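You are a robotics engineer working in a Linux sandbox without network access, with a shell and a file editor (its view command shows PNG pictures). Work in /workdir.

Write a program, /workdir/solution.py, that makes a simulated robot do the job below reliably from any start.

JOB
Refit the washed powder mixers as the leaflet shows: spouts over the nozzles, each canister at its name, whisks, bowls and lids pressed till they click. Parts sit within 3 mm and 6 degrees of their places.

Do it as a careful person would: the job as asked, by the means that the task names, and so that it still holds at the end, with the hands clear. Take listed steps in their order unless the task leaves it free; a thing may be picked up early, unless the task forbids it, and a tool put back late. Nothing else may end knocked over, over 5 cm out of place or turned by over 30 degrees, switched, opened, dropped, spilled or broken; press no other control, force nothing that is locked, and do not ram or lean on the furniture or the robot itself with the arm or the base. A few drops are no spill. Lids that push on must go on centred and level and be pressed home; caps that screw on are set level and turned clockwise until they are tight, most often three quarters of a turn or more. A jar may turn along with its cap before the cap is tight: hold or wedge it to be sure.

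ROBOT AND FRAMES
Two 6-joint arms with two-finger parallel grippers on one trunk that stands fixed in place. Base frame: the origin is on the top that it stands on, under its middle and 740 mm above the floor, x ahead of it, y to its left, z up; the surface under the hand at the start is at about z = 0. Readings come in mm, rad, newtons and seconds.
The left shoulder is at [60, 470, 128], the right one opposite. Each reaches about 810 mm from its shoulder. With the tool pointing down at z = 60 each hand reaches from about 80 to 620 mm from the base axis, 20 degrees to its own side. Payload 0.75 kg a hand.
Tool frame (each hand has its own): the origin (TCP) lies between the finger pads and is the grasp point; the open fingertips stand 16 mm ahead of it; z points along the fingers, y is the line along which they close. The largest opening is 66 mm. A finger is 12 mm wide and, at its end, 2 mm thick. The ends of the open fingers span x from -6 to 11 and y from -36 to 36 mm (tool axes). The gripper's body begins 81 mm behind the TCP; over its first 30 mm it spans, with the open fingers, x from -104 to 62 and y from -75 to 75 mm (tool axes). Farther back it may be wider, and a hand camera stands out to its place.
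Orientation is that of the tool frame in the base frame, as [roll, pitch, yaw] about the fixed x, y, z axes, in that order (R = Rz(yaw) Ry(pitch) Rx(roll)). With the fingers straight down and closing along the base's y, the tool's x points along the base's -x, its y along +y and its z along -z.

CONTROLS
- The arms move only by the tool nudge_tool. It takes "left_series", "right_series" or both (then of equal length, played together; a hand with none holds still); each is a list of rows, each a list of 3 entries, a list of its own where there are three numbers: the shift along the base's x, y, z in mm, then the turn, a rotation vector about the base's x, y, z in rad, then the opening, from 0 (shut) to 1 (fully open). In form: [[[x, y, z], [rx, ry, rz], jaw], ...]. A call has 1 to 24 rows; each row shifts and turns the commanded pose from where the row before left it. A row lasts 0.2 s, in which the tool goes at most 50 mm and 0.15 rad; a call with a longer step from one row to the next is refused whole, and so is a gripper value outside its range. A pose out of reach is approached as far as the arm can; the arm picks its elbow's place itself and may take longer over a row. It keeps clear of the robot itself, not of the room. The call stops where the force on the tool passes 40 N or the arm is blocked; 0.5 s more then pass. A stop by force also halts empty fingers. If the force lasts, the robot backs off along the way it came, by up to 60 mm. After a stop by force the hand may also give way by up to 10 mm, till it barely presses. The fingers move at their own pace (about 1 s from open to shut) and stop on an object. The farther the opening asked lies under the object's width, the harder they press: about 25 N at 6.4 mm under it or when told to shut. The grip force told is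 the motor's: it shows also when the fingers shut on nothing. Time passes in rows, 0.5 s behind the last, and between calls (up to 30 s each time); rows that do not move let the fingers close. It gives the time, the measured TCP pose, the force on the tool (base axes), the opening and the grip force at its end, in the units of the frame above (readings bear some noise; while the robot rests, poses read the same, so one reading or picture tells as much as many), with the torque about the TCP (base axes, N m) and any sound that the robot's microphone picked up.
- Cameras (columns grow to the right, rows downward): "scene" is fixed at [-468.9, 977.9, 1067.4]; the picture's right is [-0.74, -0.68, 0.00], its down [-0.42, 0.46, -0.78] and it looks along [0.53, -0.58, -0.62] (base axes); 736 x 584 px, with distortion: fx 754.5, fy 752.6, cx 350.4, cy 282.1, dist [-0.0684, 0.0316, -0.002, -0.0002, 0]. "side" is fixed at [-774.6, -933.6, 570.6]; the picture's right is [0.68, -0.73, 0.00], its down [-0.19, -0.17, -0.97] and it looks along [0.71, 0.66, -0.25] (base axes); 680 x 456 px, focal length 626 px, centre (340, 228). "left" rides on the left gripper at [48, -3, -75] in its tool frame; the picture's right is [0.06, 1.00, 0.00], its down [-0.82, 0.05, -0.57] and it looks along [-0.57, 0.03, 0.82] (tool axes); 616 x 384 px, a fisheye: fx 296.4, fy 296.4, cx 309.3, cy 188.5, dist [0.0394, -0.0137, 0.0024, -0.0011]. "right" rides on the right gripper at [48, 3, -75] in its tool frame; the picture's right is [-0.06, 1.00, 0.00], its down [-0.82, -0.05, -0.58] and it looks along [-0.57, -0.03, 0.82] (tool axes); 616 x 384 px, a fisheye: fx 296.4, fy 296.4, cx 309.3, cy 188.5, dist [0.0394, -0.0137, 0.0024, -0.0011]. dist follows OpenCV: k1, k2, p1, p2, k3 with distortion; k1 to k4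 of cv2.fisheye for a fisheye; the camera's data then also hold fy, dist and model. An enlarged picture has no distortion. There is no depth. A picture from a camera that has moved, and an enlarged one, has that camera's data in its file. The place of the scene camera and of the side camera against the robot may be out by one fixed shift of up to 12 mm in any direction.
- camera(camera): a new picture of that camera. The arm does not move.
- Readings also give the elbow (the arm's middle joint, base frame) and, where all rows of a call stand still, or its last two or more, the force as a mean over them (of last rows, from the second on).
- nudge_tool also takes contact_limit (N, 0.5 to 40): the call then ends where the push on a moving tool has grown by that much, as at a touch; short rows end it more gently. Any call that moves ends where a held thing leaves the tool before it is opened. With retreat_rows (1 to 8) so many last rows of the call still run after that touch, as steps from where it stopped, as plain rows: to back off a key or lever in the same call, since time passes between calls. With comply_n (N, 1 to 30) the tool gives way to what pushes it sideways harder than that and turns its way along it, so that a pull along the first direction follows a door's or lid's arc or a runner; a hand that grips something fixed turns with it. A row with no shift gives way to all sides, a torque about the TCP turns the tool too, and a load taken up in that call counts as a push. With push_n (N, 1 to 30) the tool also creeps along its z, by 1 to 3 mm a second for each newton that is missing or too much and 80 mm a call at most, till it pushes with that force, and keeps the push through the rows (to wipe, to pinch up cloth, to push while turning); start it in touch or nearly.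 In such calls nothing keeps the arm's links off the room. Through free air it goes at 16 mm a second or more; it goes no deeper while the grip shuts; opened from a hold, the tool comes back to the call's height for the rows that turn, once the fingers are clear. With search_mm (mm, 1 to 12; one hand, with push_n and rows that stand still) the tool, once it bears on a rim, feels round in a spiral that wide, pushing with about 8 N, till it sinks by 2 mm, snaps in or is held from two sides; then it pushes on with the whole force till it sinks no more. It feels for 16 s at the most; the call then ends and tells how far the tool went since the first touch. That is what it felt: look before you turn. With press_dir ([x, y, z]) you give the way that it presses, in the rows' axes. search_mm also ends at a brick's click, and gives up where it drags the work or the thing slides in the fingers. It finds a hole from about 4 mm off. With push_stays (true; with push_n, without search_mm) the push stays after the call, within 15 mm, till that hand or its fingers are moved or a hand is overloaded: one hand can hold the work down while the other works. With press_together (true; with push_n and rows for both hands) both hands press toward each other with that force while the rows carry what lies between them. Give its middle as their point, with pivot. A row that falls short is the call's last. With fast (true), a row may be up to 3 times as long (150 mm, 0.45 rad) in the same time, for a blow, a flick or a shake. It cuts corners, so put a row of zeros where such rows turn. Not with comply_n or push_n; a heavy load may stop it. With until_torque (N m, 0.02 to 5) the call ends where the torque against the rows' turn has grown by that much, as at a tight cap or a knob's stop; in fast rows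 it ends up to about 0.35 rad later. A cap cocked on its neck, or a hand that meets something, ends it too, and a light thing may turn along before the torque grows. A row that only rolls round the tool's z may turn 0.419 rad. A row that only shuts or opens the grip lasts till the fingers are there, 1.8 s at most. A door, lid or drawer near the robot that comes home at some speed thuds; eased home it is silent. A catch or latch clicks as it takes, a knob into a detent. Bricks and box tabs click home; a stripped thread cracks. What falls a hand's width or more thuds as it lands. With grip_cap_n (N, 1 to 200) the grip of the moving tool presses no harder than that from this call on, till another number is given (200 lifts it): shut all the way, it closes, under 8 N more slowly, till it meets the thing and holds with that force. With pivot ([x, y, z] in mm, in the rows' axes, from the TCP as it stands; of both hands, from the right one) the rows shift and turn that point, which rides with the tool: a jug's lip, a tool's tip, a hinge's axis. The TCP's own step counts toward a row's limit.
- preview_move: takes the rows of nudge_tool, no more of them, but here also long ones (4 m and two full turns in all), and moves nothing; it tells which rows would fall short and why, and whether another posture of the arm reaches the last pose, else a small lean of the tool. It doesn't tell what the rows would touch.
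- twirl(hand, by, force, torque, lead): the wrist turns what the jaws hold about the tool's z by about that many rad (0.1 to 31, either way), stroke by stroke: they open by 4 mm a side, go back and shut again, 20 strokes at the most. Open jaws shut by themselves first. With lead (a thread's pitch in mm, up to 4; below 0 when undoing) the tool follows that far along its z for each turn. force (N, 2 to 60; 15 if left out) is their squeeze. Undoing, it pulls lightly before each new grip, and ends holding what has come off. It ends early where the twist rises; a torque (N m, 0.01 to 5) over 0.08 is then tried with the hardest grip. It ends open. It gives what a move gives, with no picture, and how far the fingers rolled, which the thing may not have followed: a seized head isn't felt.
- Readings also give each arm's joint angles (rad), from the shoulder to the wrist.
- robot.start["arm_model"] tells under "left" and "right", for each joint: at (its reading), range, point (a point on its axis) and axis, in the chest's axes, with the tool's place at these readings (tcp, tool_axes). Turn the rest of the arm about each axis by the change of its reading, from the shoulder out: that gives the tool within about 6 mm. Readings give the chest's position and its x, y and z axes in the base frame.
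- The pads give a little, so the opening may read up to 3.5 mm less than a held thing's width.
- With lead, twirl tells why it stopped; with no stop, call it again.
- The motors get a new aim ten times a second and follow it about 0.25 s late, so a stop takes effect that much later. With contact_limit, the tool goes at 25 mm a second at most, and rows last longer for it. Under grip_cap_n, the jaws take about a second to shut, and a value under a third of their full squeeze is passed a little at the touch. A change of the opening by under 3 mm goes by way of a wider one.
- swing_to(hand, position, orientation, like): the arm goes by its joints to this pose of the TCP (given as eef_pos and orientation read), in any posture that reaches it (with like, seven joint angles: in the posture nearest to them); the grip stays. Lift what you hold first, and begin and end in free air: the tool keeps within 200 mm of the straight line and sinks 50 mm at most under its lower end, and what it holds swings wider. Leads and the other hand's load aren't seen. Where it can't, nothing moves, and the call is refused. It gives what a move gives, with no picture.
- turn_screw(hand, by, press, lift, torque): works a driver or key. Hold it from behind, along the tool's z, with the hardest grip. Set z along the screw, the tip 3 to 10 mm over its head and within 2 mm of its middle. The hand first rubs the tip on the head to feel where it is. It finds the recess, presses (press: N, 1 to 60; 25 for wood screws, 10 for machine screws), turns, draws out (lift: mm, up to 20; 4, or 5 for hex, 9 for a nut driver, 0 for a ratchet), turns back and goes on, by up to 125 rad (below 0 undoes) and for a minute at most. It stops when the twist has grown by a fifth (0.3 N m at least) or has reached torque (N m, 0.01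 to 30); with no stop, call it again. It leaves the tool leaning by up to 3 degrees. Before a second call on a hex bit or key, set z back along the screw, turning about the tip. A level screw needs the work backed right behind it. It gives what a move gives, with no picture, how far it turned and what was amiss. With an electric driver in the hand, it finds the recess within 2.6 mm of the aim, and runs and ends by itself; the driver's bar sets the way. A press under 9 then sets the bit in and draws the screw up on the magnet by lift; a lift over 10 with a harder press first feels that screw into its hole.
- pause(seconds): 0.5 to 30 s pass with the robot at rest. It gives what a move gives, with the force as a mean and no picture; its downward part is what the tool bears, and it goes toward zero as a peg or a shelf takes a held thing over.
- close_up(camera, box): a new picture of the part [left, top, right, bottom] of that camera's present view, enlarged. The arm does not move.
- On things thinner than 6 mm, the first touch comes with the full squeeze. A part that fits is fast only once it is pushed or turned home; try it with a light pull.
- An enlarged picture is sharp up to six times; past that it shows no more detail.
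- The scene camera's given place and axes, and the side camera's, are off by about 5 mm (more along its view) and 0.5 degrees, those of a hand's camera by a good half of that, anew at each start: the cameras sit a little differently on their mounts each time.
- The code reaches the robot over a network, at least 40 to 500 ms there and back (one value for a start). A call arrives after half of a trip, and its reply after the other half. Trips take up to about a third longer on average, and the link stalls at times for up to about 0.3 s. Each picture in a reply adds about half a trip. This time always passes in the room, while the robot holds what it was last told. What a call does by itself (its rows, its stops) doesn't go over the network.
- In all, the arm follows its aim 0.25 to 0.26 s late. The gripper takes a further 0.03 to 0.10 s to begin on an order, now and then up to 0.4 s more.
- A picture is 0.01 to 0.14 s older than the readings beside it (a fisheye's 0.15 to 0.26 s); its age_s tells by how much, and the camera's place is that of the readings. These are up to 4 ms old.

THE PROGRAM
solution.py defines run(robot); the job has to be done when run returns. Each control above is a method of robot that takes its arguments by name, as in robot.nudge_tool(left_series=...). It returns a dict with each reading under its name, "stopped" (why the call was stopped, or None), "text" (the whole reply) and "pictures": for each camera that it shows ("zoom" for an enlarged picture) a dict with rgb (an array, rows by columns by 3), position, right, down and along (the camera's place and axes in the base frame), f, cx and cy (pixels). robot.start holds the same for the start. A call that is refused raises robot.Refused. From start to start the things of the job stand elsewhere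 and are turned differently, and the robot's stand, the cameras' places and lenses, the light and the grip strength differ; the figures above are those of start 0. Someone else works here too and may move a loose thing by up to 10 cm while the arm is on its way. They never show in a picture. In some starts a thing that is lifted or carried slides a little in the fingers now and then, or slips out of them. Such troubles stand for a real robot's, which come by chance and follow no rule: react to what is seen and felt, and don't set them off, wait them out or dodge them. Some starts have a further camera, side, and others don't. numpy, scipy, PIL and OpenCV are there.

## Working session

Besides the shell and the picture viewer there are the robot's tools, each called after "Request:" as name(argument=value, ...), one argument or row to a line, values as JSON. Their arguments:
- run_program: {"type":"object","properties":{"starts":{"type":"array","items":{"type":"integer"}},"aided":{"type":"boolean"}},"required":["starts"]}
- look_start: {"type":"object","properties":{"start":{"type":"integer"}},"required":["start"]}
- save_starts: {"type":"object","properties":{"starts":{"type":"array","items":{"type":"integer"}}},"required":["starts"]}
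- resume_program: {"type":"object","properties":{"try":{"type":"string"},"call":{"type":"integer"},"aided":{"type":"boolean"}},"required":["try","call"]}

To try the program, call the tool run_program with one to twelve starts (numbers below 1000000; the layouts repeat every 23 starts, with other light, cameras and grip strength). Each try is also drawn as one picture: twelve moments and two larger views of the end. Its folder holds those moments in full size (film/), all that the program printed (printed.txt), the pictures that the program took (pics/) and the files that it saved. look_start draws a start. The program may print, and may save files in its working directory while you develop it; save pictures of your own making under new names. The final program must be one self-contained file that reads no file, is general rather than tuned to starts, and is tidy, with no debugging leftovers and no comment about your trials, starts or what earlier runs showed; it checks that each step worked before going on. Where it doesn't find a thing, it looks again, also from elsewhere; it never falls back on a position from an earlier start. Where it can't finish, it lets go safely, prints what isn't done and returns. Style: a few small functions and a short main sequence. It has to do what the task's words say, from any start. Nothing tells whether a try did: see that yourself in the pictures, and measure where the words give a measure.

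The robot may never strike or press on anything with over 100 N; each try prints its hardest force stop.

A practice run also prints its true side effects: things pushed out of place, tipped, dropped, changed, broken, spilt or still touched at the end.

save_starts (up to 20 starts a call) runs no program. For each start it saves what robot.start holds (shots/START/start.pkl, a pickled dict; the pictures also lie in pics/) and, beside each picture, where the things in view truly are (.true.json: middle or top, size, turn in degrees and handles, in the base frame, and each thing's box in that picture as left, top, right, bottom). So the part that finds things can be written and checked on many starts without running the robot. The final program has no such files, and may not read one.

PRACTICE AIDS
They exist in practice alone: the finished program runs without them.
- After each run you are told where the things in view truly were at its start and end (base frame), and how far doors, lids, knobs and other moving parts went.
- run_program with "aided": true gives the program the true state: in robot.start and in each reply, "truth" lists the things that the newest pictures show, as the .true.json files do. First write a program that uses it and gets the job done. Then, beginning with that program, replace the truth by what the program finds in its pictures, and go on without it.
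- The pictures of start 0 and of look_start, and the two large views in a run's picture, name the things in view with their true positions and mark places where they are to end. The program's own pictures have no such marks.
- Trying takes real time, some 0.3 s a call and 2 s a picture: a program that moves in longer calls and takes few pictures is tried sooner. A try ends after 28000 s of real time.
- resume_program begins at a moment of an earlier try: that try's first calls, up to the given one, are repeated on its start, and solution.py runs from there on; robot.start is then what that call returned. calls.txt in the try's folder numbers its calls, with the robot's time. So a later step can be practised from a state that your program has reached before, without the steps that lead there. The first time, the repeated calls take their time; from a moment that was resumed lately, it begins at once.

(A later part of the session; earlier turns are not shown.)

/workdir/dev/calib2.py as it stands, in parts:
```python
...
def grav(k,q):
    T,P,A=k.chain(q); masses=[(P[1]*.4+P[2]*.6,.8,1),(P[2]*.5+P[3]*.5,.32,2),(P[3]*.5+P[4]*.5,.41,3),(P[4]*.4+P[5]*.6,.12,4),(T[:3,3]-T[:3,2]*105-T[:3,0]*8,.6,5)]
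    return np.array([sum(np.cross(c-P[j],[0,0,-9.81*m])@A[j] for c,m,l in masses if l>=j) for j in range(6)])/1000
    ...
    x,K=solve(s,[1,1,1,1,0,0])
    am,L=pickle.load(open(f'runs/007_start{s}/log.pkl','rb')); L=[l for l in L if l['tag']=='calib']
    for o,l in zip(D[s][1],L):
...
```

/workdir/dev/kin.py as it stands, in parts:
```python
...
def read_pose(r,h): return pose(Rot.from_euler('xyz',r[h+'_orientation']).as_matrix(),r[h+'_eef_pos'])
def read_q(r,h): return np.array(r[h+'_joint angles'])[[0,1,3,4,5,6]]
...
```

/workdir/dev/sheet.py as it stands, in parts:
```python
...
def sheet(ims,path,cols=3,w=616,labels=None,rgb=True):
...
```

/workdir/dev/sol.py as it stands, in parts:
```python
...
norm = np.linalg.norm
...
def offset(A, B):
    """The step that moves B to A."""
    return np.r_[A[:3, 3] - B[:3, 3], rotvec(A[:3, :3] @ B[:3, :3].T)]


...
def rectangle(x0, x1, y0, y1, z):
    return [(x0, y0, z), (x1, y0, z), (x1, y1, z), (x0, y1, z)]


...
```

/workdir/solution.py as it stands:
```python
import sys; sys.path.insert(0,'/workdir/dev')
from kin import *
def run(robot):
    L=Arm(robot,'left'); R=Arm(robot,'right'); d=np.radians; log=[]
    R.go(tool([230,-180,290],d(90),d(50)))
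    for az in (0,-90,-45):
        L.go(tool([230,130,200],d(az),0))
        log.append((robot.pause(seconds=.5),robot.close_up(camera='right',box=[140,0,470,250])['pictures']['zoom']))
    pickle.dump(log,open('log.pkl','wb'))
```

```bash
cd /workdir; python3 -c "
import pickle,numpy as np
s=pickle.load(open('shots/0/start.pkl','rb'))
print(s.keys()); print(s['arm_model']['left']); print(s['arm_model']['right'])
print({k:(v if k!='rgb' else v.shape) for k,v in s['pictures']['left'].items()})
print(s['text'][:1500])
"; ls runs/006_start0 runs/006_start0/pics | head -30; cat dev/dims_parts.py | head -70
```

```text
dict_keys(['stopped', 'text', 'time', 'left_eef_pos', 'left_orientation', 'left_contact_force', 'left_moment', 'left_finger_gap', 'left_grip_force', 'left_joint angles', 'left_elbow', 'right_eef_pos', 'right_orientation', 'right_contact_force', 'right_moment', 'right_finger_gap', 'right_grip_force', 'right_joint angles', 'right_elbow', 'chest position', 'chest axes', 'pictures', 'arm_model'])
{'at': [1.05435, 0.34558, 0.0, 0.87738, 0.00157, 1.93924, 1.04964], 'range': [[-3.05433, 3.05433], [-1.81514, 1.22173], [0.0, 0.0], [0.03491, 3.10669], [-3.05433, 3.05433], [-1.8326, 2.19911], [-3.05433, 3.05433]], 'point': [[60.0, 470.0, -48.0], [60.0, 470.0, 0.0], [60.0, 470.0, 0.0], [137.8, 332.9, 262.1], [230.7, 169.4, 330.3], [277.1, 87.7, 364.4], [275.9, 89.5, 259.7]], 'axis': [[0.0, 0.0, -1.0], [0.8696, 0.4938, 0.0], [0.0, 0.0, 0.0], [0.8696, 0.4938, 0.0], [-0.4642, 0.8175, -0.341], [0.8698, 0.4933, -0.0014], [0.0113, -0.0171, 0.9998]], 'slides': [False, False, False, False, False, False, False], 'tcp': [274.9, 91.1, 164.7], 'tool_axes': [[-0.9999, 0.0044, 0.0106], [0.0046, 0.9998, 0.017], [-0.0105, 0.0171, -0.9998]]}
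{'at': [0.87162, 0.12636, 0.0, 1.19241, 0.00157, 1.84359, 0.86551], 'range': [[-3.05433, 3.05433], [-1.81514, 1.22173], [0.0, 0.0], [0.03491, 3.10669], [-3.05433, 3.05433], [-1.8326, 2.19911], [-3.05433, 3.05433]], 'point': [[60.0, -470.0, -48.0], [60.0, -470.0, 0.0], [60.0, -470.0, 0.0], [122.4, -395.9, 290.1], [247.0, -247.6, 340.0], [309.3, -173.5, 365.0], [307.8, -175.1, 260.2]], 'axis': [[0.0, 0.0, 1.0], [-0.7653, 0.6436, 0.0], [0.0, 0.0, 0.0], [-0.7653, 0.6436, 0.0], [0.6233, 0.7411, 0.2494], [-0.7656, 0.6434, 0.0015], [-0.0145, -0.0149, -0.9998]], 'slides': [False, False, False, False, False, False, False], 'tcp': [306.5, -176.5, 165.3], 'tool_axes': [[-0.9999, -0.0054, 0.0138], [-0.0057, 0.9999, -0.0149], [-0.0137, -0.0149, -0.9998]]}
{'position': array([228.3,  87.5, 367.6]), 'right': array([-0.0556,  0.9983,  0.016 ]), 'down': array([0.8229, 0.0367, 0.567 ]), 'along': array([ 0.5655,  0.0446, -0.8236]), 'f': 296.4, 'cx': 309.3, 'cy': 188.5, 'fy': 296.4, 'dist': array([ 0.0394, -0.0137,  0.0024, -0.0011]), 'model': 'fisheye', 'age_s': 0.186, 'rgb': (384, 616, 3)}
time: 0.0
left_eef_pos: [274.9, 91.3, 292.8]
left_orientation: [3.124, -0.01, 3.138]
left_contact_force: [0.3, 0.4, 0.3]
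left_moment: [-0.02, -0.04, -0.01]
left_finger_gap: 66.1
left_grip_force: 0.0
left_joint angles: [1.054, 0.346, 0.0, 0.878, 0.002, 1.939, 1.049]
left_elbow: [138.1, 332.9, 389.9]
right_eef_pos: [306.8, -176.3, 293.2]
right_orientation: [-3.126, -0.014, -3.137]
right_contact_force: [0.2, 0.0, -0.4]
right_moment: [0.0, -0.01, 0.01]
right_finger_gap: 66.1
right_grip_force: 0.1
right_joint angles: [0.871, 0.126, 0.0, 1.192, 0.002, 1.843, 0.866]
right_elbow: [123.1, -396.0, 418.2]
chest position: [0.1, -0.0, 128.0]
chest axes: [[1.0, 0.0004, 0.0], [-0.0004, 1.0, 0.0], [0.0, 0.0, 1.0]]
runs/006_start0:
calls.txt
film
film.png
log.pkl
pics
printed.txt
solution.py

runs/006_start0/pics:
000_left.json
000_left.png
000_right.json
000_right.png
000_scene.json
000_scene.png
000_side.json
000_side.png
004_zoom.json
004_zoom.png
005_zoom.json
005_zoom.png
006_zoom.json
006_zoom.png
007_zoom.json
007_zoom.png
008_zoom.json
008_zoom.png
009_zoom.json
009_zoom.png
from tools import *
import inspect
def seal(R=20,h=9,r=15.5,oc=1.5,oz=2,ic=.8,iz=.8):
    return lathe([(R,0),(R,h-oz),(R-oc,h),(r+ic,h),(r,h-iz),(r,0),(R,0)])
def whisk(R=14,t=2,r=6.4,h=26,c=2):
    return lathe([(0,0),(R,0),(R,t),(r,t)]+[(r-c+c*np.cos(a),h-c+c*np.sin(a)) for a in np.arange(5)*np.pi/8]+[(0,h)])
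def nozzle(R=11.25,h=34,r=7.5,s=20,ri=9,s2=20):
    return lathe([(4,0),(r,0),(r,s),(R,s2),(R,h),(ri,h),(ri,24)])
def trap(R=29,h=20,p=25.5,s=7,c=1,cz=2,r1=20,r2=16.5,z2=13):
    return lathe([(23,0),(p,0),(p,s),(R,s),(R,h-cz),(R-c,h),(r1,h),(r2,z2),(23,s),(23,0)])
def bowl(R=29,h=62,r=23,z1=34,z2=48,ri=26.5,rb=20.5,sz=24,sx=46,sz2=19,ex=52,ez=12,ez2=6,pr=4.6):
    return lathe([(r,0),(r,z1),(R,z2),(R,h),(ri,h),(ri,z2),(rb,z1),(rb,0),(r,0)])+pipe([(-22,sz),(-sx,sz2),(-ex,ez),(-ex-.01,ez2)],pr)
def lid(a=55.5,b=28.5,h=28,z0=8,z1=13,pa=51.5,pb=24.5,ha=25,hb=7):
    return box(-a,a,-b,b,z0,z1,.4)+box(-pa,pa,-pb,pb,0,z0,.4)+box(-ha,ha,-hb,hb,z1,h,.6)
def can(a=55,b=28,h=100,z=36,t=2.5,sz=20,sx=86,ex=97,ez=9,ez2=2,pr=9,l0=62,l1=78,lw=23):
    return walls(-a,a,-b,b,0,z,t,.4)+walls(-a,a,-b,b,z,h,t).clear()+pipe([(-a,sz),(-sx,sz),(-ex+3,sz-3),(-ex,ez),(-ex-.01,ez2)],pr)+label([(-a,lw,l0),(-a,-lw,l0),(-a,-lw,l1),(-a,lw,l1)])
L=pickle.load(open('runs/006_start0/log.pkl','rb'))
jobs=dict(seal=(seal,['R'],flat(393,256),[22,23,24]),whisk=(whisk,['R','h'],flat(523,226),[25,26,27]),nozzle=(nozzle,['h'],flat(77,-49),[44,45,46,13,12]),trap=(trap,['R'],flat(176,75),[36,37,38,3,13]),
 bowl=(bowl,['R'],flat(366,-252,0,3*DEG)@flat(14,0),[39,40,41,42,43,10]),lid=(lid,['a'],flat(465,366,0,71*DEG),[28,29,30,31,1,7,17]),can=(can,['h'],flat(352,473,0,100*DEG)@flat(26,0),[32,33,34,35,8,9]))
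ims=[]
for name in sys.argv[1:]:
    b,fixed,W,ids=jobs[name]; P={k:v.default for k,v in inspect.signature(b).parameters.items()}; S=b(**P)
    views=[View(L[i]['zoom']) for i in ids]; Ts=[]; sps=[]
    for v in views:
        C=inv(v.stated); sp=spread(5,2.5 if v.stated[2,3]<450 else .5); sps.append(sp)
        Ts.append(fit_shape(v,S,C@W,spread(10,2.5 if v.stated[2,3]<450 else .5),reach=110,stages=(20,12,6)).T)
    print(name); P,Ts,fits=fit_dims(b,P,[k for k in P if k not in fixed],views,Ts,iters=3,spreads=sps,stages=(14,8))
    P,Ts,fits=fit_dims(b,P,[k for k in P if k not in fixed],views,Ts,iters=3,spreads=sps,stages=(6,4))
    ims+=[draw(v,f) for v,f in zip(views,fits)]
sheet([ims[i] for i in (4,5,7,10,11,13,16,17,19,20,21,6)],'pics/a.png',cols=4,w=420)
```

```bash
cd /workdir; cat > dev/layouts.py <<'E'
import json,glob,pickle,numpy as np,cv2
AM=pickle.load(open('dev/allmach.pkl','rb'))
def things(s):
    out={}
    for f in glob.glob(f'shots/{s}/pics/*.true.json'):
        for t in json.load(open(f))['things']: out[(t['name'],tuple(t['centre']))]=t
    return list(out.values())
if __name__=='__main__':
    ims=[]
    for s in range(23):
        k=.25; im=np.full((200,330,3),255,np.uint8); P=lambda x,y:(int(165-y*k),int(190-x*k))
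        m=np.mean(AM[s],0); cv2.rectangle(im,P(m[0]-68,m[1]+117),P(m[0]+168,m[1]-117),(150,150,150),-1)
        cv2.circle(im,P(0,0),11,(200,200,200),-1); cv2.circle(im,P(60,470),25,(200,200,200),-1); cv2.circle(im,P(60,-470),25,(200,200,200),-1)
        col={'bowl seal':(0,0,255),'drink nozzle':(0,200,255),'steam trap':(0,0,0),'matcha canister':(0,160,0),'cocoa canister':(30,70,140),'whisk wheel':(255,0,255),'mixer bowl':(200,200,0),'canister lid':(60,60,60),'nozzle stand':(255,100,0)}
        T=things(s)
        for t in sorted(T,key=lambda t:t['centre'][2]+(100 if t['name']=='drink nozzle' else 0)):
            c=t['centre']; a=np.radians(t['yaw']); R=np.array([[np.cos(a),-np.sin(a)],[np.sin(a),np.cos(a)]]); sx,sy=t['size'][:2]
            if abs(sx-sy)<3: cv2.circle(im,P(*c[:2]),int(sx/2*k+.5),col.get(t['name'],(99,0,0)),-1)
            else: cv2.fillPoly(im,[np.array([P(*(c[:2]+R@[i*sx/2,j*sy/2])) for i,j in((1,1),(1,-1),(-1,-1),(-1,1))])],col.get(t['name'],(99,0,0)))
        cv2.putText(im,f'{s} n={len(T)}',(2,12),0,.45,(0,0,0),1); cv2.rectangle(im,(0,0),(329,199),(0,0,0),1); ims.append(im)
    ims.append(ims[0]*0)
    cv2.imwrite('pics/a.png',np.vstack([np.hstack(ims[i:i+4]) for i in range(0,24,4)]))
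E
python3 dev/layouts.py
```

```text
(no output)
```

View /workdir/pics/a.png

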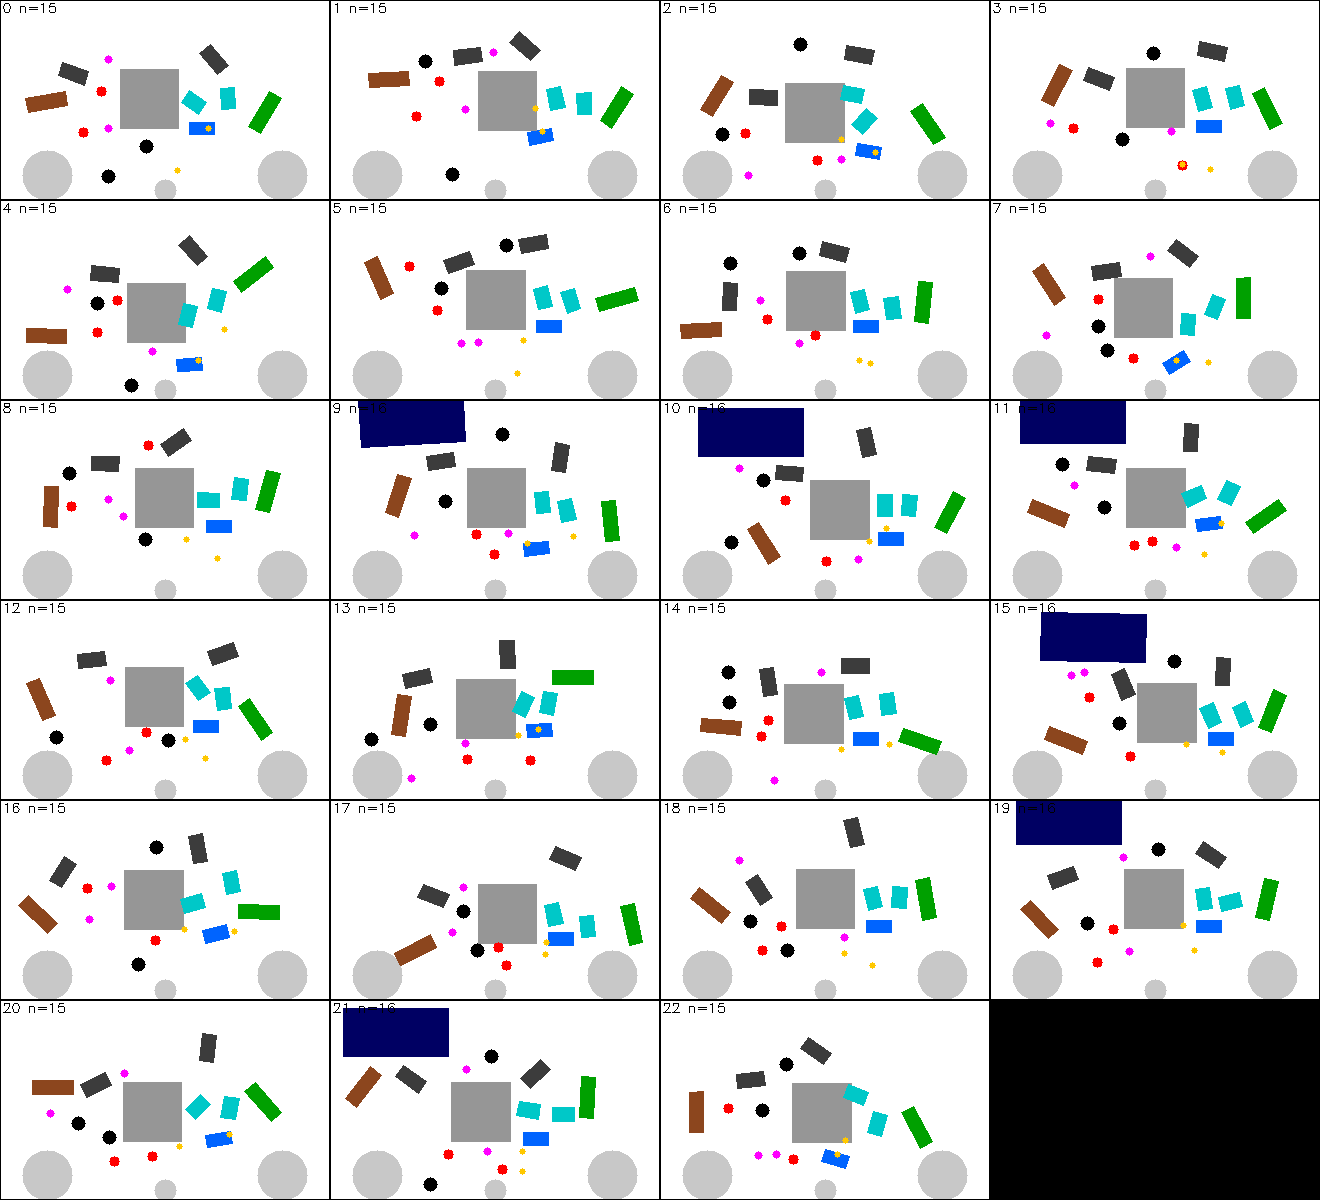

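```bash
cd /workdir; cat > dev/t1.py <<'E'
from tools import *; import kin
for s in range(0,23,3):
    st=pickle.load(open(f'shots/{s}/start.pkl','rb'))
    for h in ('left','right'):
        m=st['arm_model'][h]; p=np.array(m['point']); q=np.array(m['at'])
        e=p[3]-p[1]
        print(s,h,p[1],st['chest position'],'%.1f %.1f %.1f crook %.4f'%(norm(e),norm(p[5]-p[3]),norm(m['tcp']-p[5]),np.arctan2(norm(e[:2]),e[2])-q[1]),st[h+'_eef_pos'])
am,L=pickle.load(open('runs/007_start5/log.pkl','rb'))
print(set(l['tag'] for l in L)); print([ (l['tag'],list(l.keys())) for l in L[::40]])
E
python3 dev/t1.py; cat runs/007_start5/solution.py | head -80
```

```text
0 left [ 60. 470.   0.] [0.1, -0.0, 128.0] 305.9 300.0 199.7 crook 0.1959 [274.9, 91.3, 292.8]
0 right [  60. -470.    0.] [0.1, -0.0, 128.0] 305.8 300.0 199.7 crook 0.1959 [306.8, -176.3, 293.2]
3 left [ 60. 470.   0.] [0.1, -0.0, 127.9] 305.9 300.0 199.7 crook 0.4701 [300.1, 469.5, 324.2]
3 right [  60. -470.    0.] [0.1, -0.0, 127.9] 305.9 300.0 199.8 crook 0.3802 [298.3, -458.8, 363.8]
6 left [ 60. 470.   0.] [-0.1, -0.0, 127.9] 305.9 299.9 199.6 crook 0.1961 [280.9, 68.7, 292.4]
6 right [  60. -470.    0.] [-0.1, -0.0, 127.9] 305.9 299.9 199.7 crook 0.1959 [259.1, -128.4, 292.7]
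9 left [ 60. 470.   0.] [0.0, 0.2, 128.0] 305.9 300.0 199.7 crook 0.1959 [396.1, 469.6, 286.7]
9 right [  60. -470.    0.] [0.0, 0.2, 128.0] 305.9 300.0 199.7 crook 0.2115 [336.6, -390.0, 294.2]
12 left [ 60. 470.   0.] [0.0, -0.1, 127.9] 305.9 300.0 199.8 crook 0.1959 [280.2, 72.9, 292.0]
12 right [  60. -470.    0.] [0.0, -0.1, 127.9] 305.9 300.0 199.7 crook 0.1959 [261.2, -122.2, 293.1]
15 left [ 60. 470.   0.] [0.0, -0.0, 128.0] 305.9 299.9 199.7 crook 0.1960 [396.0, 472.0, 286.8]
15 right [  60. -470.    0.] [0.0, -0.0, 128.0] 305.8 300.0 199.7 crook 0.1960 [307.7, -283.5, 294.2]
18 left [ 60. 470.   0.] [0.1, 0.1, 127.9] 305.9 300.0 199.8 crook 0.1960 [284.0, 55.0, 291.9]
18 right [  60. -470.    0.] [0.1, 0.1, 127.9] 305.9 300.0 199.7 crook 0.1961 [305.7, -177.6, 315.5]
21 left [ 60. 470.   0.] [0.1, -0.2, 128.1] 305.9 300.0 199.7 crook 0.4701 [300.2, 470.1, 324.1]
21 right [  60. -470.    0.] [0.1, -0.2, 128.1] 305.9 300.0 199.8 crook 0.1959 [307.7, -324.6, 320.7]
{'finger', 'friction', 'calib'}
[('finger', ['tag', 'h', 'r', 'qc', 'zoom']), ('friction', ['tag', 'h', 'r', 'qc']), ('calib', ['tag', 'h', 'r', 'qc', 'zoom'])]
import sys; sys.path.insert(0,'/workdir/dev')
from kin import *
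import sol
def run(robot):
    L=Arm(robot,'left'); R=Arm(robot,'right'); log=[]; d=np.radians; rng=np.random.default_rng(int(robot.start['left_eef_pos'][0]))
    def rec(a,tag,box=None,cam=None):
        e=dict(tag=tag,h=a.h,r={k:v for k,v in a.r.items() if k!='pictures'},qc=a.qc.copy())
        if box=='full': e['zoom']=robot.camera(camera=cam or a.h)['pictures'][cam or a.h]
        elif box: e['zoom']=robot.close_up(camera=cam or a.h,box=box)['pictures']['zoom']
        log.append(e)
    L.go(tool([300,400,300],0,0)); R.go(tool([300,-400,300],0,0))
    R.go(tool([400,-620,200],0,0))
    for j in (1,.75,.5,.25,.08,0):
        R.jaw=j; R.send([R.cmd]*3); rec(R,'finger',[160,84,460,384])
    R.jaw=1; R.go(tool([300,-400,300],0,0))
    L.go(tool([300,100,230],d(-40),d(20))); q0=L.qc.copy()
    for k in list(range(1,13))+list(range(11,-13,-1))+list(range(-11,1)):
        L.goq(q0+k*.004); rec(L,'friction')
    for a,s in ((L,1),(R,-1)):
        n=0
        while n<26:
            p=np.array([rng.uniform(130,480),s*rng.uniform(-30,330),rng.uniform(200,310)])
            to=np.array([340,0])-p[:2]; az=np.arctan2(to[1],to[0])+rng.uniform(-.4,.4)
            if np.linalg.norm(to)<90: az=rng.uniform(-1.5,1.5)
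            el=np.arctan2(np.linalg.norm(to)+48,p[2]+75-80); t=np.clip(el-d(35)+rng.uniform(-.2,.2),-.2,.7)
            T=tool(p,az,t); T[:3,:3]=T[:3,:3]@rv([rng.uniform(-.3,.3),0,0])
            q=a.k.ik(T,a.qc)
            if q is None or (q<a.k.rng[:,0]+.1).any() or (q>a.k.rng[:,1]-.1).any() or q[2]<.3 or q[4]<.4 or abs(q[3])>1.3: continue
            if min(a.k.fk(a.qc+(q-a.qc)*u)[2,3] for u in np.linspace(0,1,9))<195: continue
            a.goq(q); a.r=robot.pause(seconds=.5); rec(a,'calib','full'); n+=1
        a.go(tool([300,s*400,300],0,0))
    pickle.dump((robot.start['arm_model'],log),open('log.pkl','wb'))
```

```bash
cd /workdir; cat > dev/t2.py <<'E'
from tools import *; import kin
from calib2 import grav
import matplotlib; matplotlib.use('Agg'); import matplotlib.pyplot as plt
fig,ax=plt.subplots(3,6,figsize=(16,8))
for s,mk in ((5,'o'),(8,'x')):
    am,L=pickle.load(open(f'runs/007_start{s}/log.pkl','rb'))
    F=[l for l in L if l['tag']=='friction']
    qc=np.array([l['qc'] for l in F]); q=np.array([kin.read_q(l['r'],'left') for l in F])
    for j in range(6): ax[0,j].plot((qc[:,j]-qc[0,j])*1000,(q[:,j]-qc[0,j])*1000,mk+'-',ms=3); ax[0,j].grid(True)
    for r,h in enumerate(('left','right')):
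        k=kin.Kin(dict(arm_model=am),h)
        C=[l for l in L if l['tag']=='calib' and l['h']==h]
        qc=np.array([l['qc'] for l in C]); q=np.array([kin.read_q(l['r'],h) for l in C]); g=np.array([grav(k,x) for x in q])
        for j in range(6):
            d=np.sign(np.diff(qc[:,j])); ax[1+r,j].scatter(g[1:,j],(qc-q)[1:,j]*1000,c=['r' if x>0 else 'b' for x in d],marker=mk,s=12); ax[1+r,j].grid(True)
plt.tight_layout(); plt.savefig('pics/a.png',dpi=80)
E
python3 dev/t2.py
```

```text
Traceback (most recent call last):
  File "/workdir/dev/t2.py", line 3, in <module>
    import matplotlib; matplotlib.use('Agg'); import matplotlib.pyplot as plt
    ^^^^^^^^^^^^^^^^^
ModuleNotFoundError: No module named 'matplotlib'
```

View /workdir/pics/a.png

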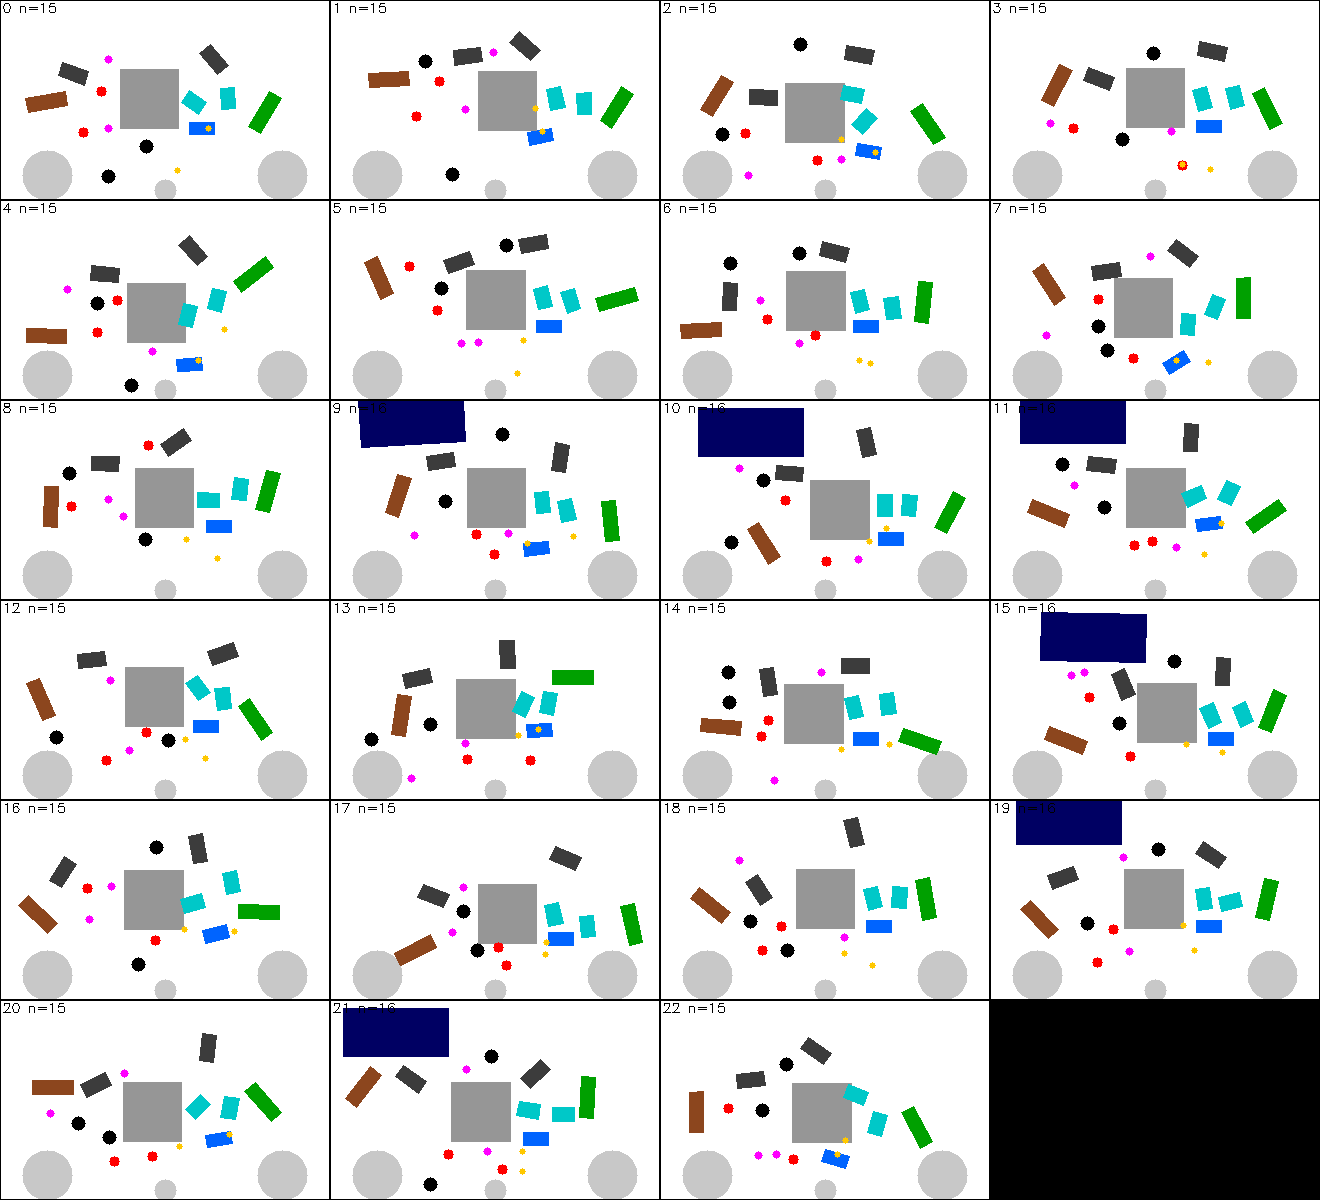

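```bash
cd /workdir; cat > dev/t2.py <<'E'
from tools import *; import kin
from calib2 import grav
for s in (5,8):
    am,L=pickle.load(open(f'runs/007_start{s}/log.pkl','rb'))
    F=[l for l in L if l['tag']=='friction']
    qc=np.array([l['qc'] for l in F]); q=np.array([kin.read_q(l['r'],'left') for l in F])
    if s==5: print(np.rint((qc-q)*1000).astype(int).T)
    for r,h in enumerate(('left','right')):
        k=kin.Kin(dict(arm_model=am),h)
        C=[l for l in L if l['tag']=='calib' and l['h']==h]
        qc=np.array([l['qc'] for l in C]); q=np.array([kin.read_q(l['r'],h) for l in C]); g=np.array([grav(k,x) for x in q])
        out=[]
        for j in range(6):
            d=np.sign(np.diff(qc[:,j])); A=np.c_[d*0+1,g[1:,j],d]; y=(qc-q)[1:,j]*1000; x=np.linalg.lstsq(A,y,rcond=None)[0]
            out.append('c%.1f g%.1f d%.1f r%.1f'%(*x,np.std(y-A@x)))
        print(s,h,' | '.join(out))
print(g[:4])
E
python3 dev/t2.py
```

```text
[[ -3  -2   2   6   6   5   0   2  -1   3   4   3  -1  -5  -9 -12  -7 -11  -6  -5  -9  -6  -6  -7  -9 -10 -10  -5  -8  -8  -7  -8  -6 -10  -4  -6  -2   2   2   3  -2
    2   1   0   2   1  -4   0]
 [ 11  10   7   7   6  10  11   9   5   5   9   5   1  -3  -7 -11 -14 -16 -18 -17 -11 -11 -12 -16 -13 -17 -15 -14 -15 -15 -17 -13 -13 -17 -21 -22 -16 -12  -8  -4   0
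    2   6   9   6   6   8   5]
 [-26 -22 -18 -14 -13 -13 -10  -8  -6  -4  -8  -6 -10 -14 -16 -17 -19 -23 -20 -19 -21 -25 -29 -21 -23 -24 -24 -21 -23 -20 -21 -21 -24 -15 -14 -16 -11  -7  -4  -7 -10
   -8  -8  -5  -5  -4  -9  -7]
 [  5   9   7   6   5   4   9   5   9   8   6   5   1   6   4   6   2   7   3  -1   4   5   3   2   4   3   8   0   2   1   1   0  -2   8   2   3   7   6   7   2   9
    8   9   9   8   5  11   8]
 [  7   4   1   5   4  10   7   9   4   6   9   4  -2  -2  -1  -3   3   4   0   0   5   6   7   1   6   2   3   3   0   2   1   8   5   0  -3   0   4   7   9  11  12
    5   9   8   3   5   8   8]
 [ -7  -5  -1   2   2   1  -6  -2  -5  -1   0  -1  -5  -9 -13 -14  -9 -11  -7  -2  -6  -5  -3  -4  -5  -5  -9  -4  -7  -5  -4  -5  -3  -6  -8 -10  -6  -4  -3   1  -6
   -2  -3  -6  -6  -3 -10  -7]]
5 left c2.1 g0.0 d0.4 r7.7 | c13.3 g-4.8 d6.9 r7.7 | c287.3 g-83.7 d9.2 r11.1 | c-1.7 g32.0 d0.7 r7.1 | c-8.4 g60.4 d0.6 r10.5 | c2.3 g-157.6 d3.8 r7.0
5 right c9.5 g0.0 d-0.5 r9.3 | c12.1 g-3.5 d8.9 r6.8 | c37.8 g-12.6 d8.0 r9.5 | c-9.2 g41.0 d2.0 r7.1 | c-9.8 g15.1 d4.6 r11.5 | c9.8 g-800.2 d-0.5 r8.4
8 left c13.9 g0.0 d-2.6 r15.4 | c16.6 g-5.8 d10.6 r20.8 | c489.5 g-135.0 d16.9 r29.1 | c-19.8 g38.8 d2.4 r15.1 | c-26.2 g-15.4 d3.2 r27.0 | c13.3 g-1073.3 d0.4 r18.8
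8 right c10.0 g0.0 d4.0 r10.9 | c15.7 g-5.8 d8.2 r14.0 | c257.5 g-69.1 d9.5 r18.9 | c-11.8 g60.6 d8.3 r12.0 | c-33.1 g41.0 d-0.4 r19.3 | c8.8 g-693.3 d8.1 r12.2
[[ 0.    4.03  3.36 -0.17  0.03  0.01]
 [ 0.    4.56  3.44 -0.    0.07 -0.  ]
 [ 0.    6.78  3.07 -0.24 -0.04  0.01]
 [ 0.    4.78  3.23 -0.21 -0.2   0.01]]
```

```bash
cd /workdir; cat > dev/t2.py <<'E'
from tools import *; import kin
np.set_printoptions(linewidth=200)
for s in (8,):
    am,L=pickle.load(open(f'runs/007_start{s}/log.pkl','rb'))
    for r,h in enumerate(('left','right')):
        k=kin.Kin(dict(arm_model=am),h)
        C=[l for l in L if l['tag']=='calib' and l['h']==h]
        e=np.array([offset(k.fk(l['qc']),kin.read_pose(l['r'],h)) for l in C])
        print(np.rint(e*[1,1,1,1000,1000,1000]).astype(int).T)
        print(np.round([l['r']['time'] for l in C],0))
E
python3 dev/t2.py; cat runs/007_start8/printed.txt | head; sed -n 60,66p runs/007_start8/calls.txt | cut -c1-400
```

```text
[[ -1   0   1   0   5   3   3   2   4   0  -2   1   3   0   0   2   1   0   1   2  -1  -2   3   0   2   1]
 [ -2  -5  -3  -3  -3  -3  -5   1  -3   1   0  -1  -3   2   0  -2  -1  -4  -3  -2  -4  -1  -3   0  -3  -2]
 [ -2  -1  -5  -6  -4  -8  -1   1  -2   4   0  -3  -2   4  -3  -2  -5  -2  -1  -6  -1   2  -1  -2  -8  -7]
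 [  6   1   4   2   1   6   0   3  -3 -18  -1   8   0 -25  -1   5   0   3  -2   8 -14  -2   0   1  14   7]
 [-25  -4 -29 -21 -39 -23  -5 -19 -33 -42 -14 -30 -17 -46  -5  -2 -31   2  11 -21 -45 -38 -29 -28 -17 -21]
 [ -4   4   2  12   2   8  10   3   2  -4  -2  17  15  -1   3  17  10   9  13  11  -5   6   2   2  10  15]]
[ 85.  89.  93.  97. 102. 105. 110. 114. 119. 123. 128. 132. 137. 142. 148. 151. 157. 162. 166. 171. 176. 180. 183. 187. 191. 195.]
[[ -1  -1   0  -2  -2  -2  -2   4   1   1   1   1   2   2   2  -1   2   0  -1  -2  -1   3   1   2  -1  -2]
 [  2   3  -1   3   3   3   3   4   3   4  -1  -1   2   2   1   0   0   2   0   2   1   4   2   1  -1   1]
 [ -3  -2  -1  -1   0  -4  -5  -1  -5  -2  11  -4  -1  -3   0  -3  -1  -1  -4   3  -4   1  -5   1   3  -3]
 [  2  -4   5   7  -5  -7  -2   0 -10   9  25  -5   0   1  35   1   5  11   7  11   0  21   3   5  23  -4]
 [-29 -29 -43 -44 -24 -20 -18 -33  -6   5  -9 -29 -33 -16   9 -34 -10 -38 -46 -36  -6 -39 -20   6 -42 -24]
 [  7   1  -3   6  -4  -1  -1  -9  -5 -15  11 -11  -3  -7  -6  -1  -3   7  -9  -4  -4   2  -9 -12   2   0]]
[203. 207. 212. 216. 221. 224. 227. 231. 235. 239. 244. 249. 252. 256. 263. 271. 275. 280. 284. 288. 292. 298. 302. 307. 313. 317.]
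60 75.8 s nudge_tool
61 76.9 s nudge_tool
62 78.0 s nudge_tool
63 79.1 s nudge_tool
64 80.3 s nudge_tool
65 81.4 s nudge_tool
66 83.2 s nudge_tool
```

```bash
cd /workdir; cat > dev/t3.py <<'E'
from tools import *; import kin
am,L=pickle.load(open(f'runs/007_start5/log.pkl','rb')); F=[l for l in L if l['tag']=='finger']
G=pickle.load(open('runs/009_start5/log.pkl','rb'))
print(type(G),len(G)); G=G[1] if isinstance(G,tuple) else G
print([(g.get('tag'),g['zoom']['rgb'].shape) for g in G])
gam=lambda im:(255*(im/255.)**.55).astype(np.uint8)
sheet([gam(F[0]['zoom']['rgb']),gam(F[3]['zoom']['rgb'])]+[gam(g['zoom']['rgb']) for g in G[:4]],'pics/a.png',cols=3,w=480)
E
python3 dev/t3.py
```

```text
<class 'list'> 3Traceback (most recent call last):
  File "/workdir/dev/t3.py", line 5, in <module>
    print([(g.get('tag'),g['zoom']['rgb'].shape) for g in G])
            ^^^^^
AttributeError: 'tuple' object has no attribute 'get'
```

View /workdir/pics/a.png

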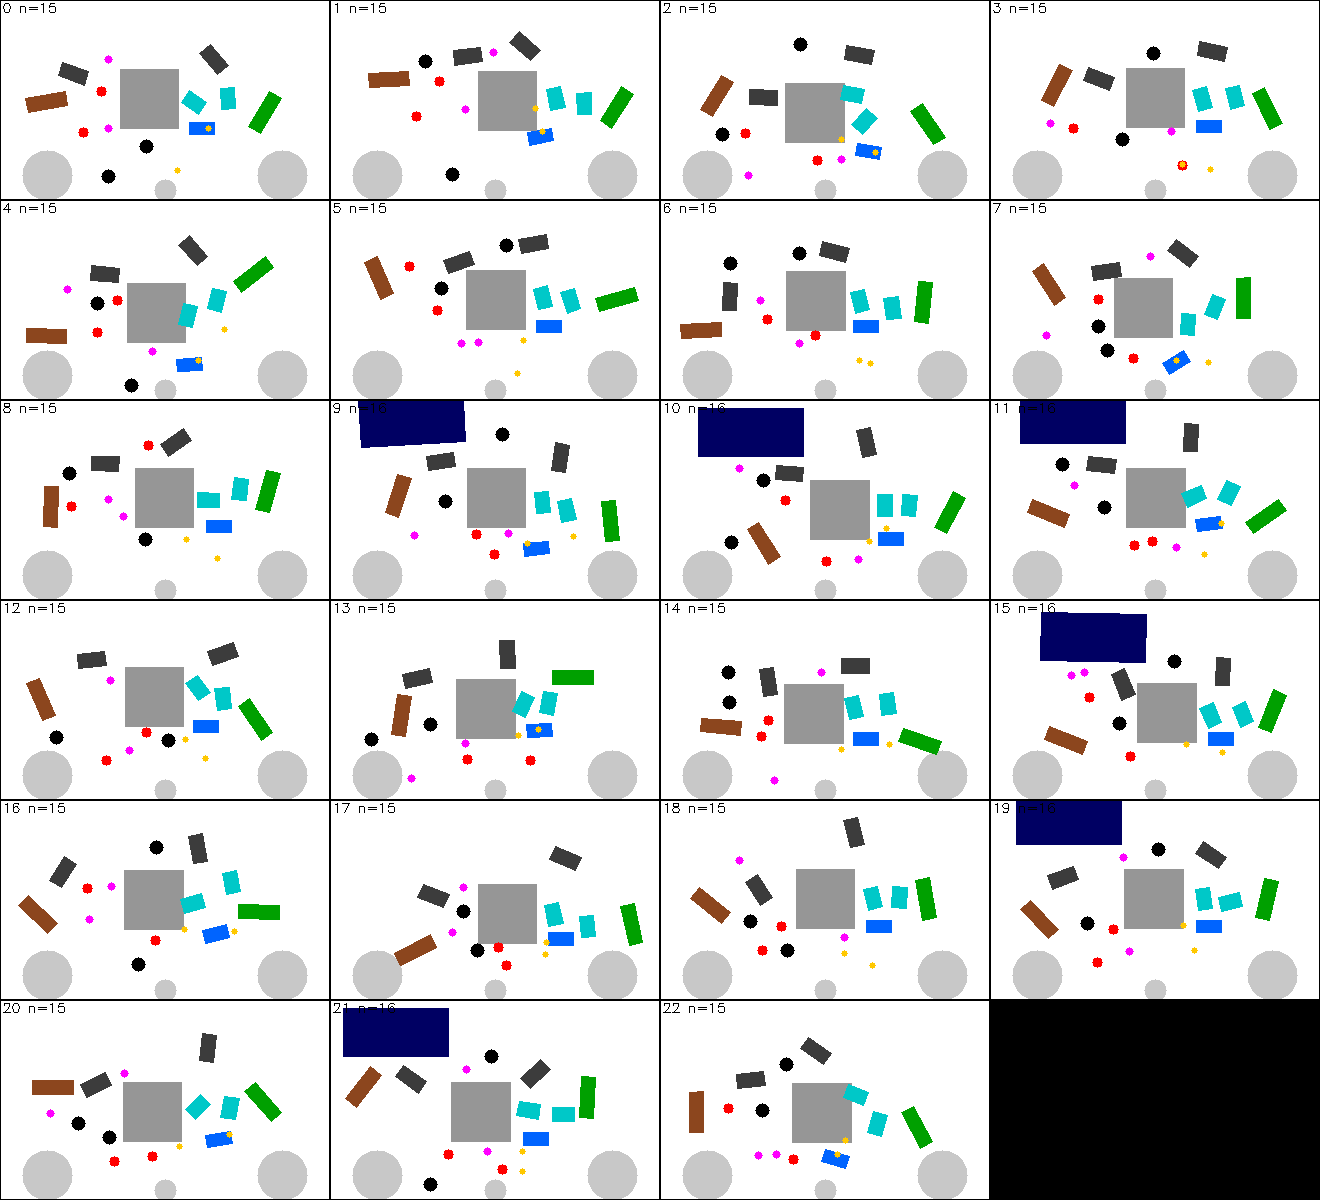

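```bash
cd /workdir; rm -f pics/a.png; cat runs/009_start5/solution.py | tail -15; cat > dev/t3.py <<'E'
from tools import *; import kin
am,L=pickle.load(open(f'runs/007_start5/log.pkl','rb')); F=[l for l in L if l['tag']=='finger']
G=pickle.load(open('runs/009_start5/log.pkl','rb'))
pics=[[x for x in g if isinstance(x,dict) and 'rgb' in x][0] for g in G]
gam=lambda im:(255*(im/255.)**.55).astype(np.uint8)
sheet([gam(F[0]['zoom']['rgb']),gam(F[3]['zoom']['rgb']),gam(F[5]['zoom']['rgb'])]+[gam(g['rgb']) for g in pics],'pics/a.png',cols=3,w=480)
E
python3 dev/t3.py
```

```text
import sys; sys.path.insert(0,'/workdir/dev')
from kin import *
def run(robot):
    L=Arm(robot,'left'); R=Arm(robot,'right'); d=np.radians; log=[]
    R.go(tool([230,-180,290],d(90),d(50)))
    for az in (0,-90,-45):
        L.go(tool([230,130,200],d(az),0))
        log.append((robot.pause(seconds=.5),robot.close_up(camera='right',box=[140,0,470,250])['pictures']['zoom']))
    pickle.dump(log,open('log.pkl','wb'))
```

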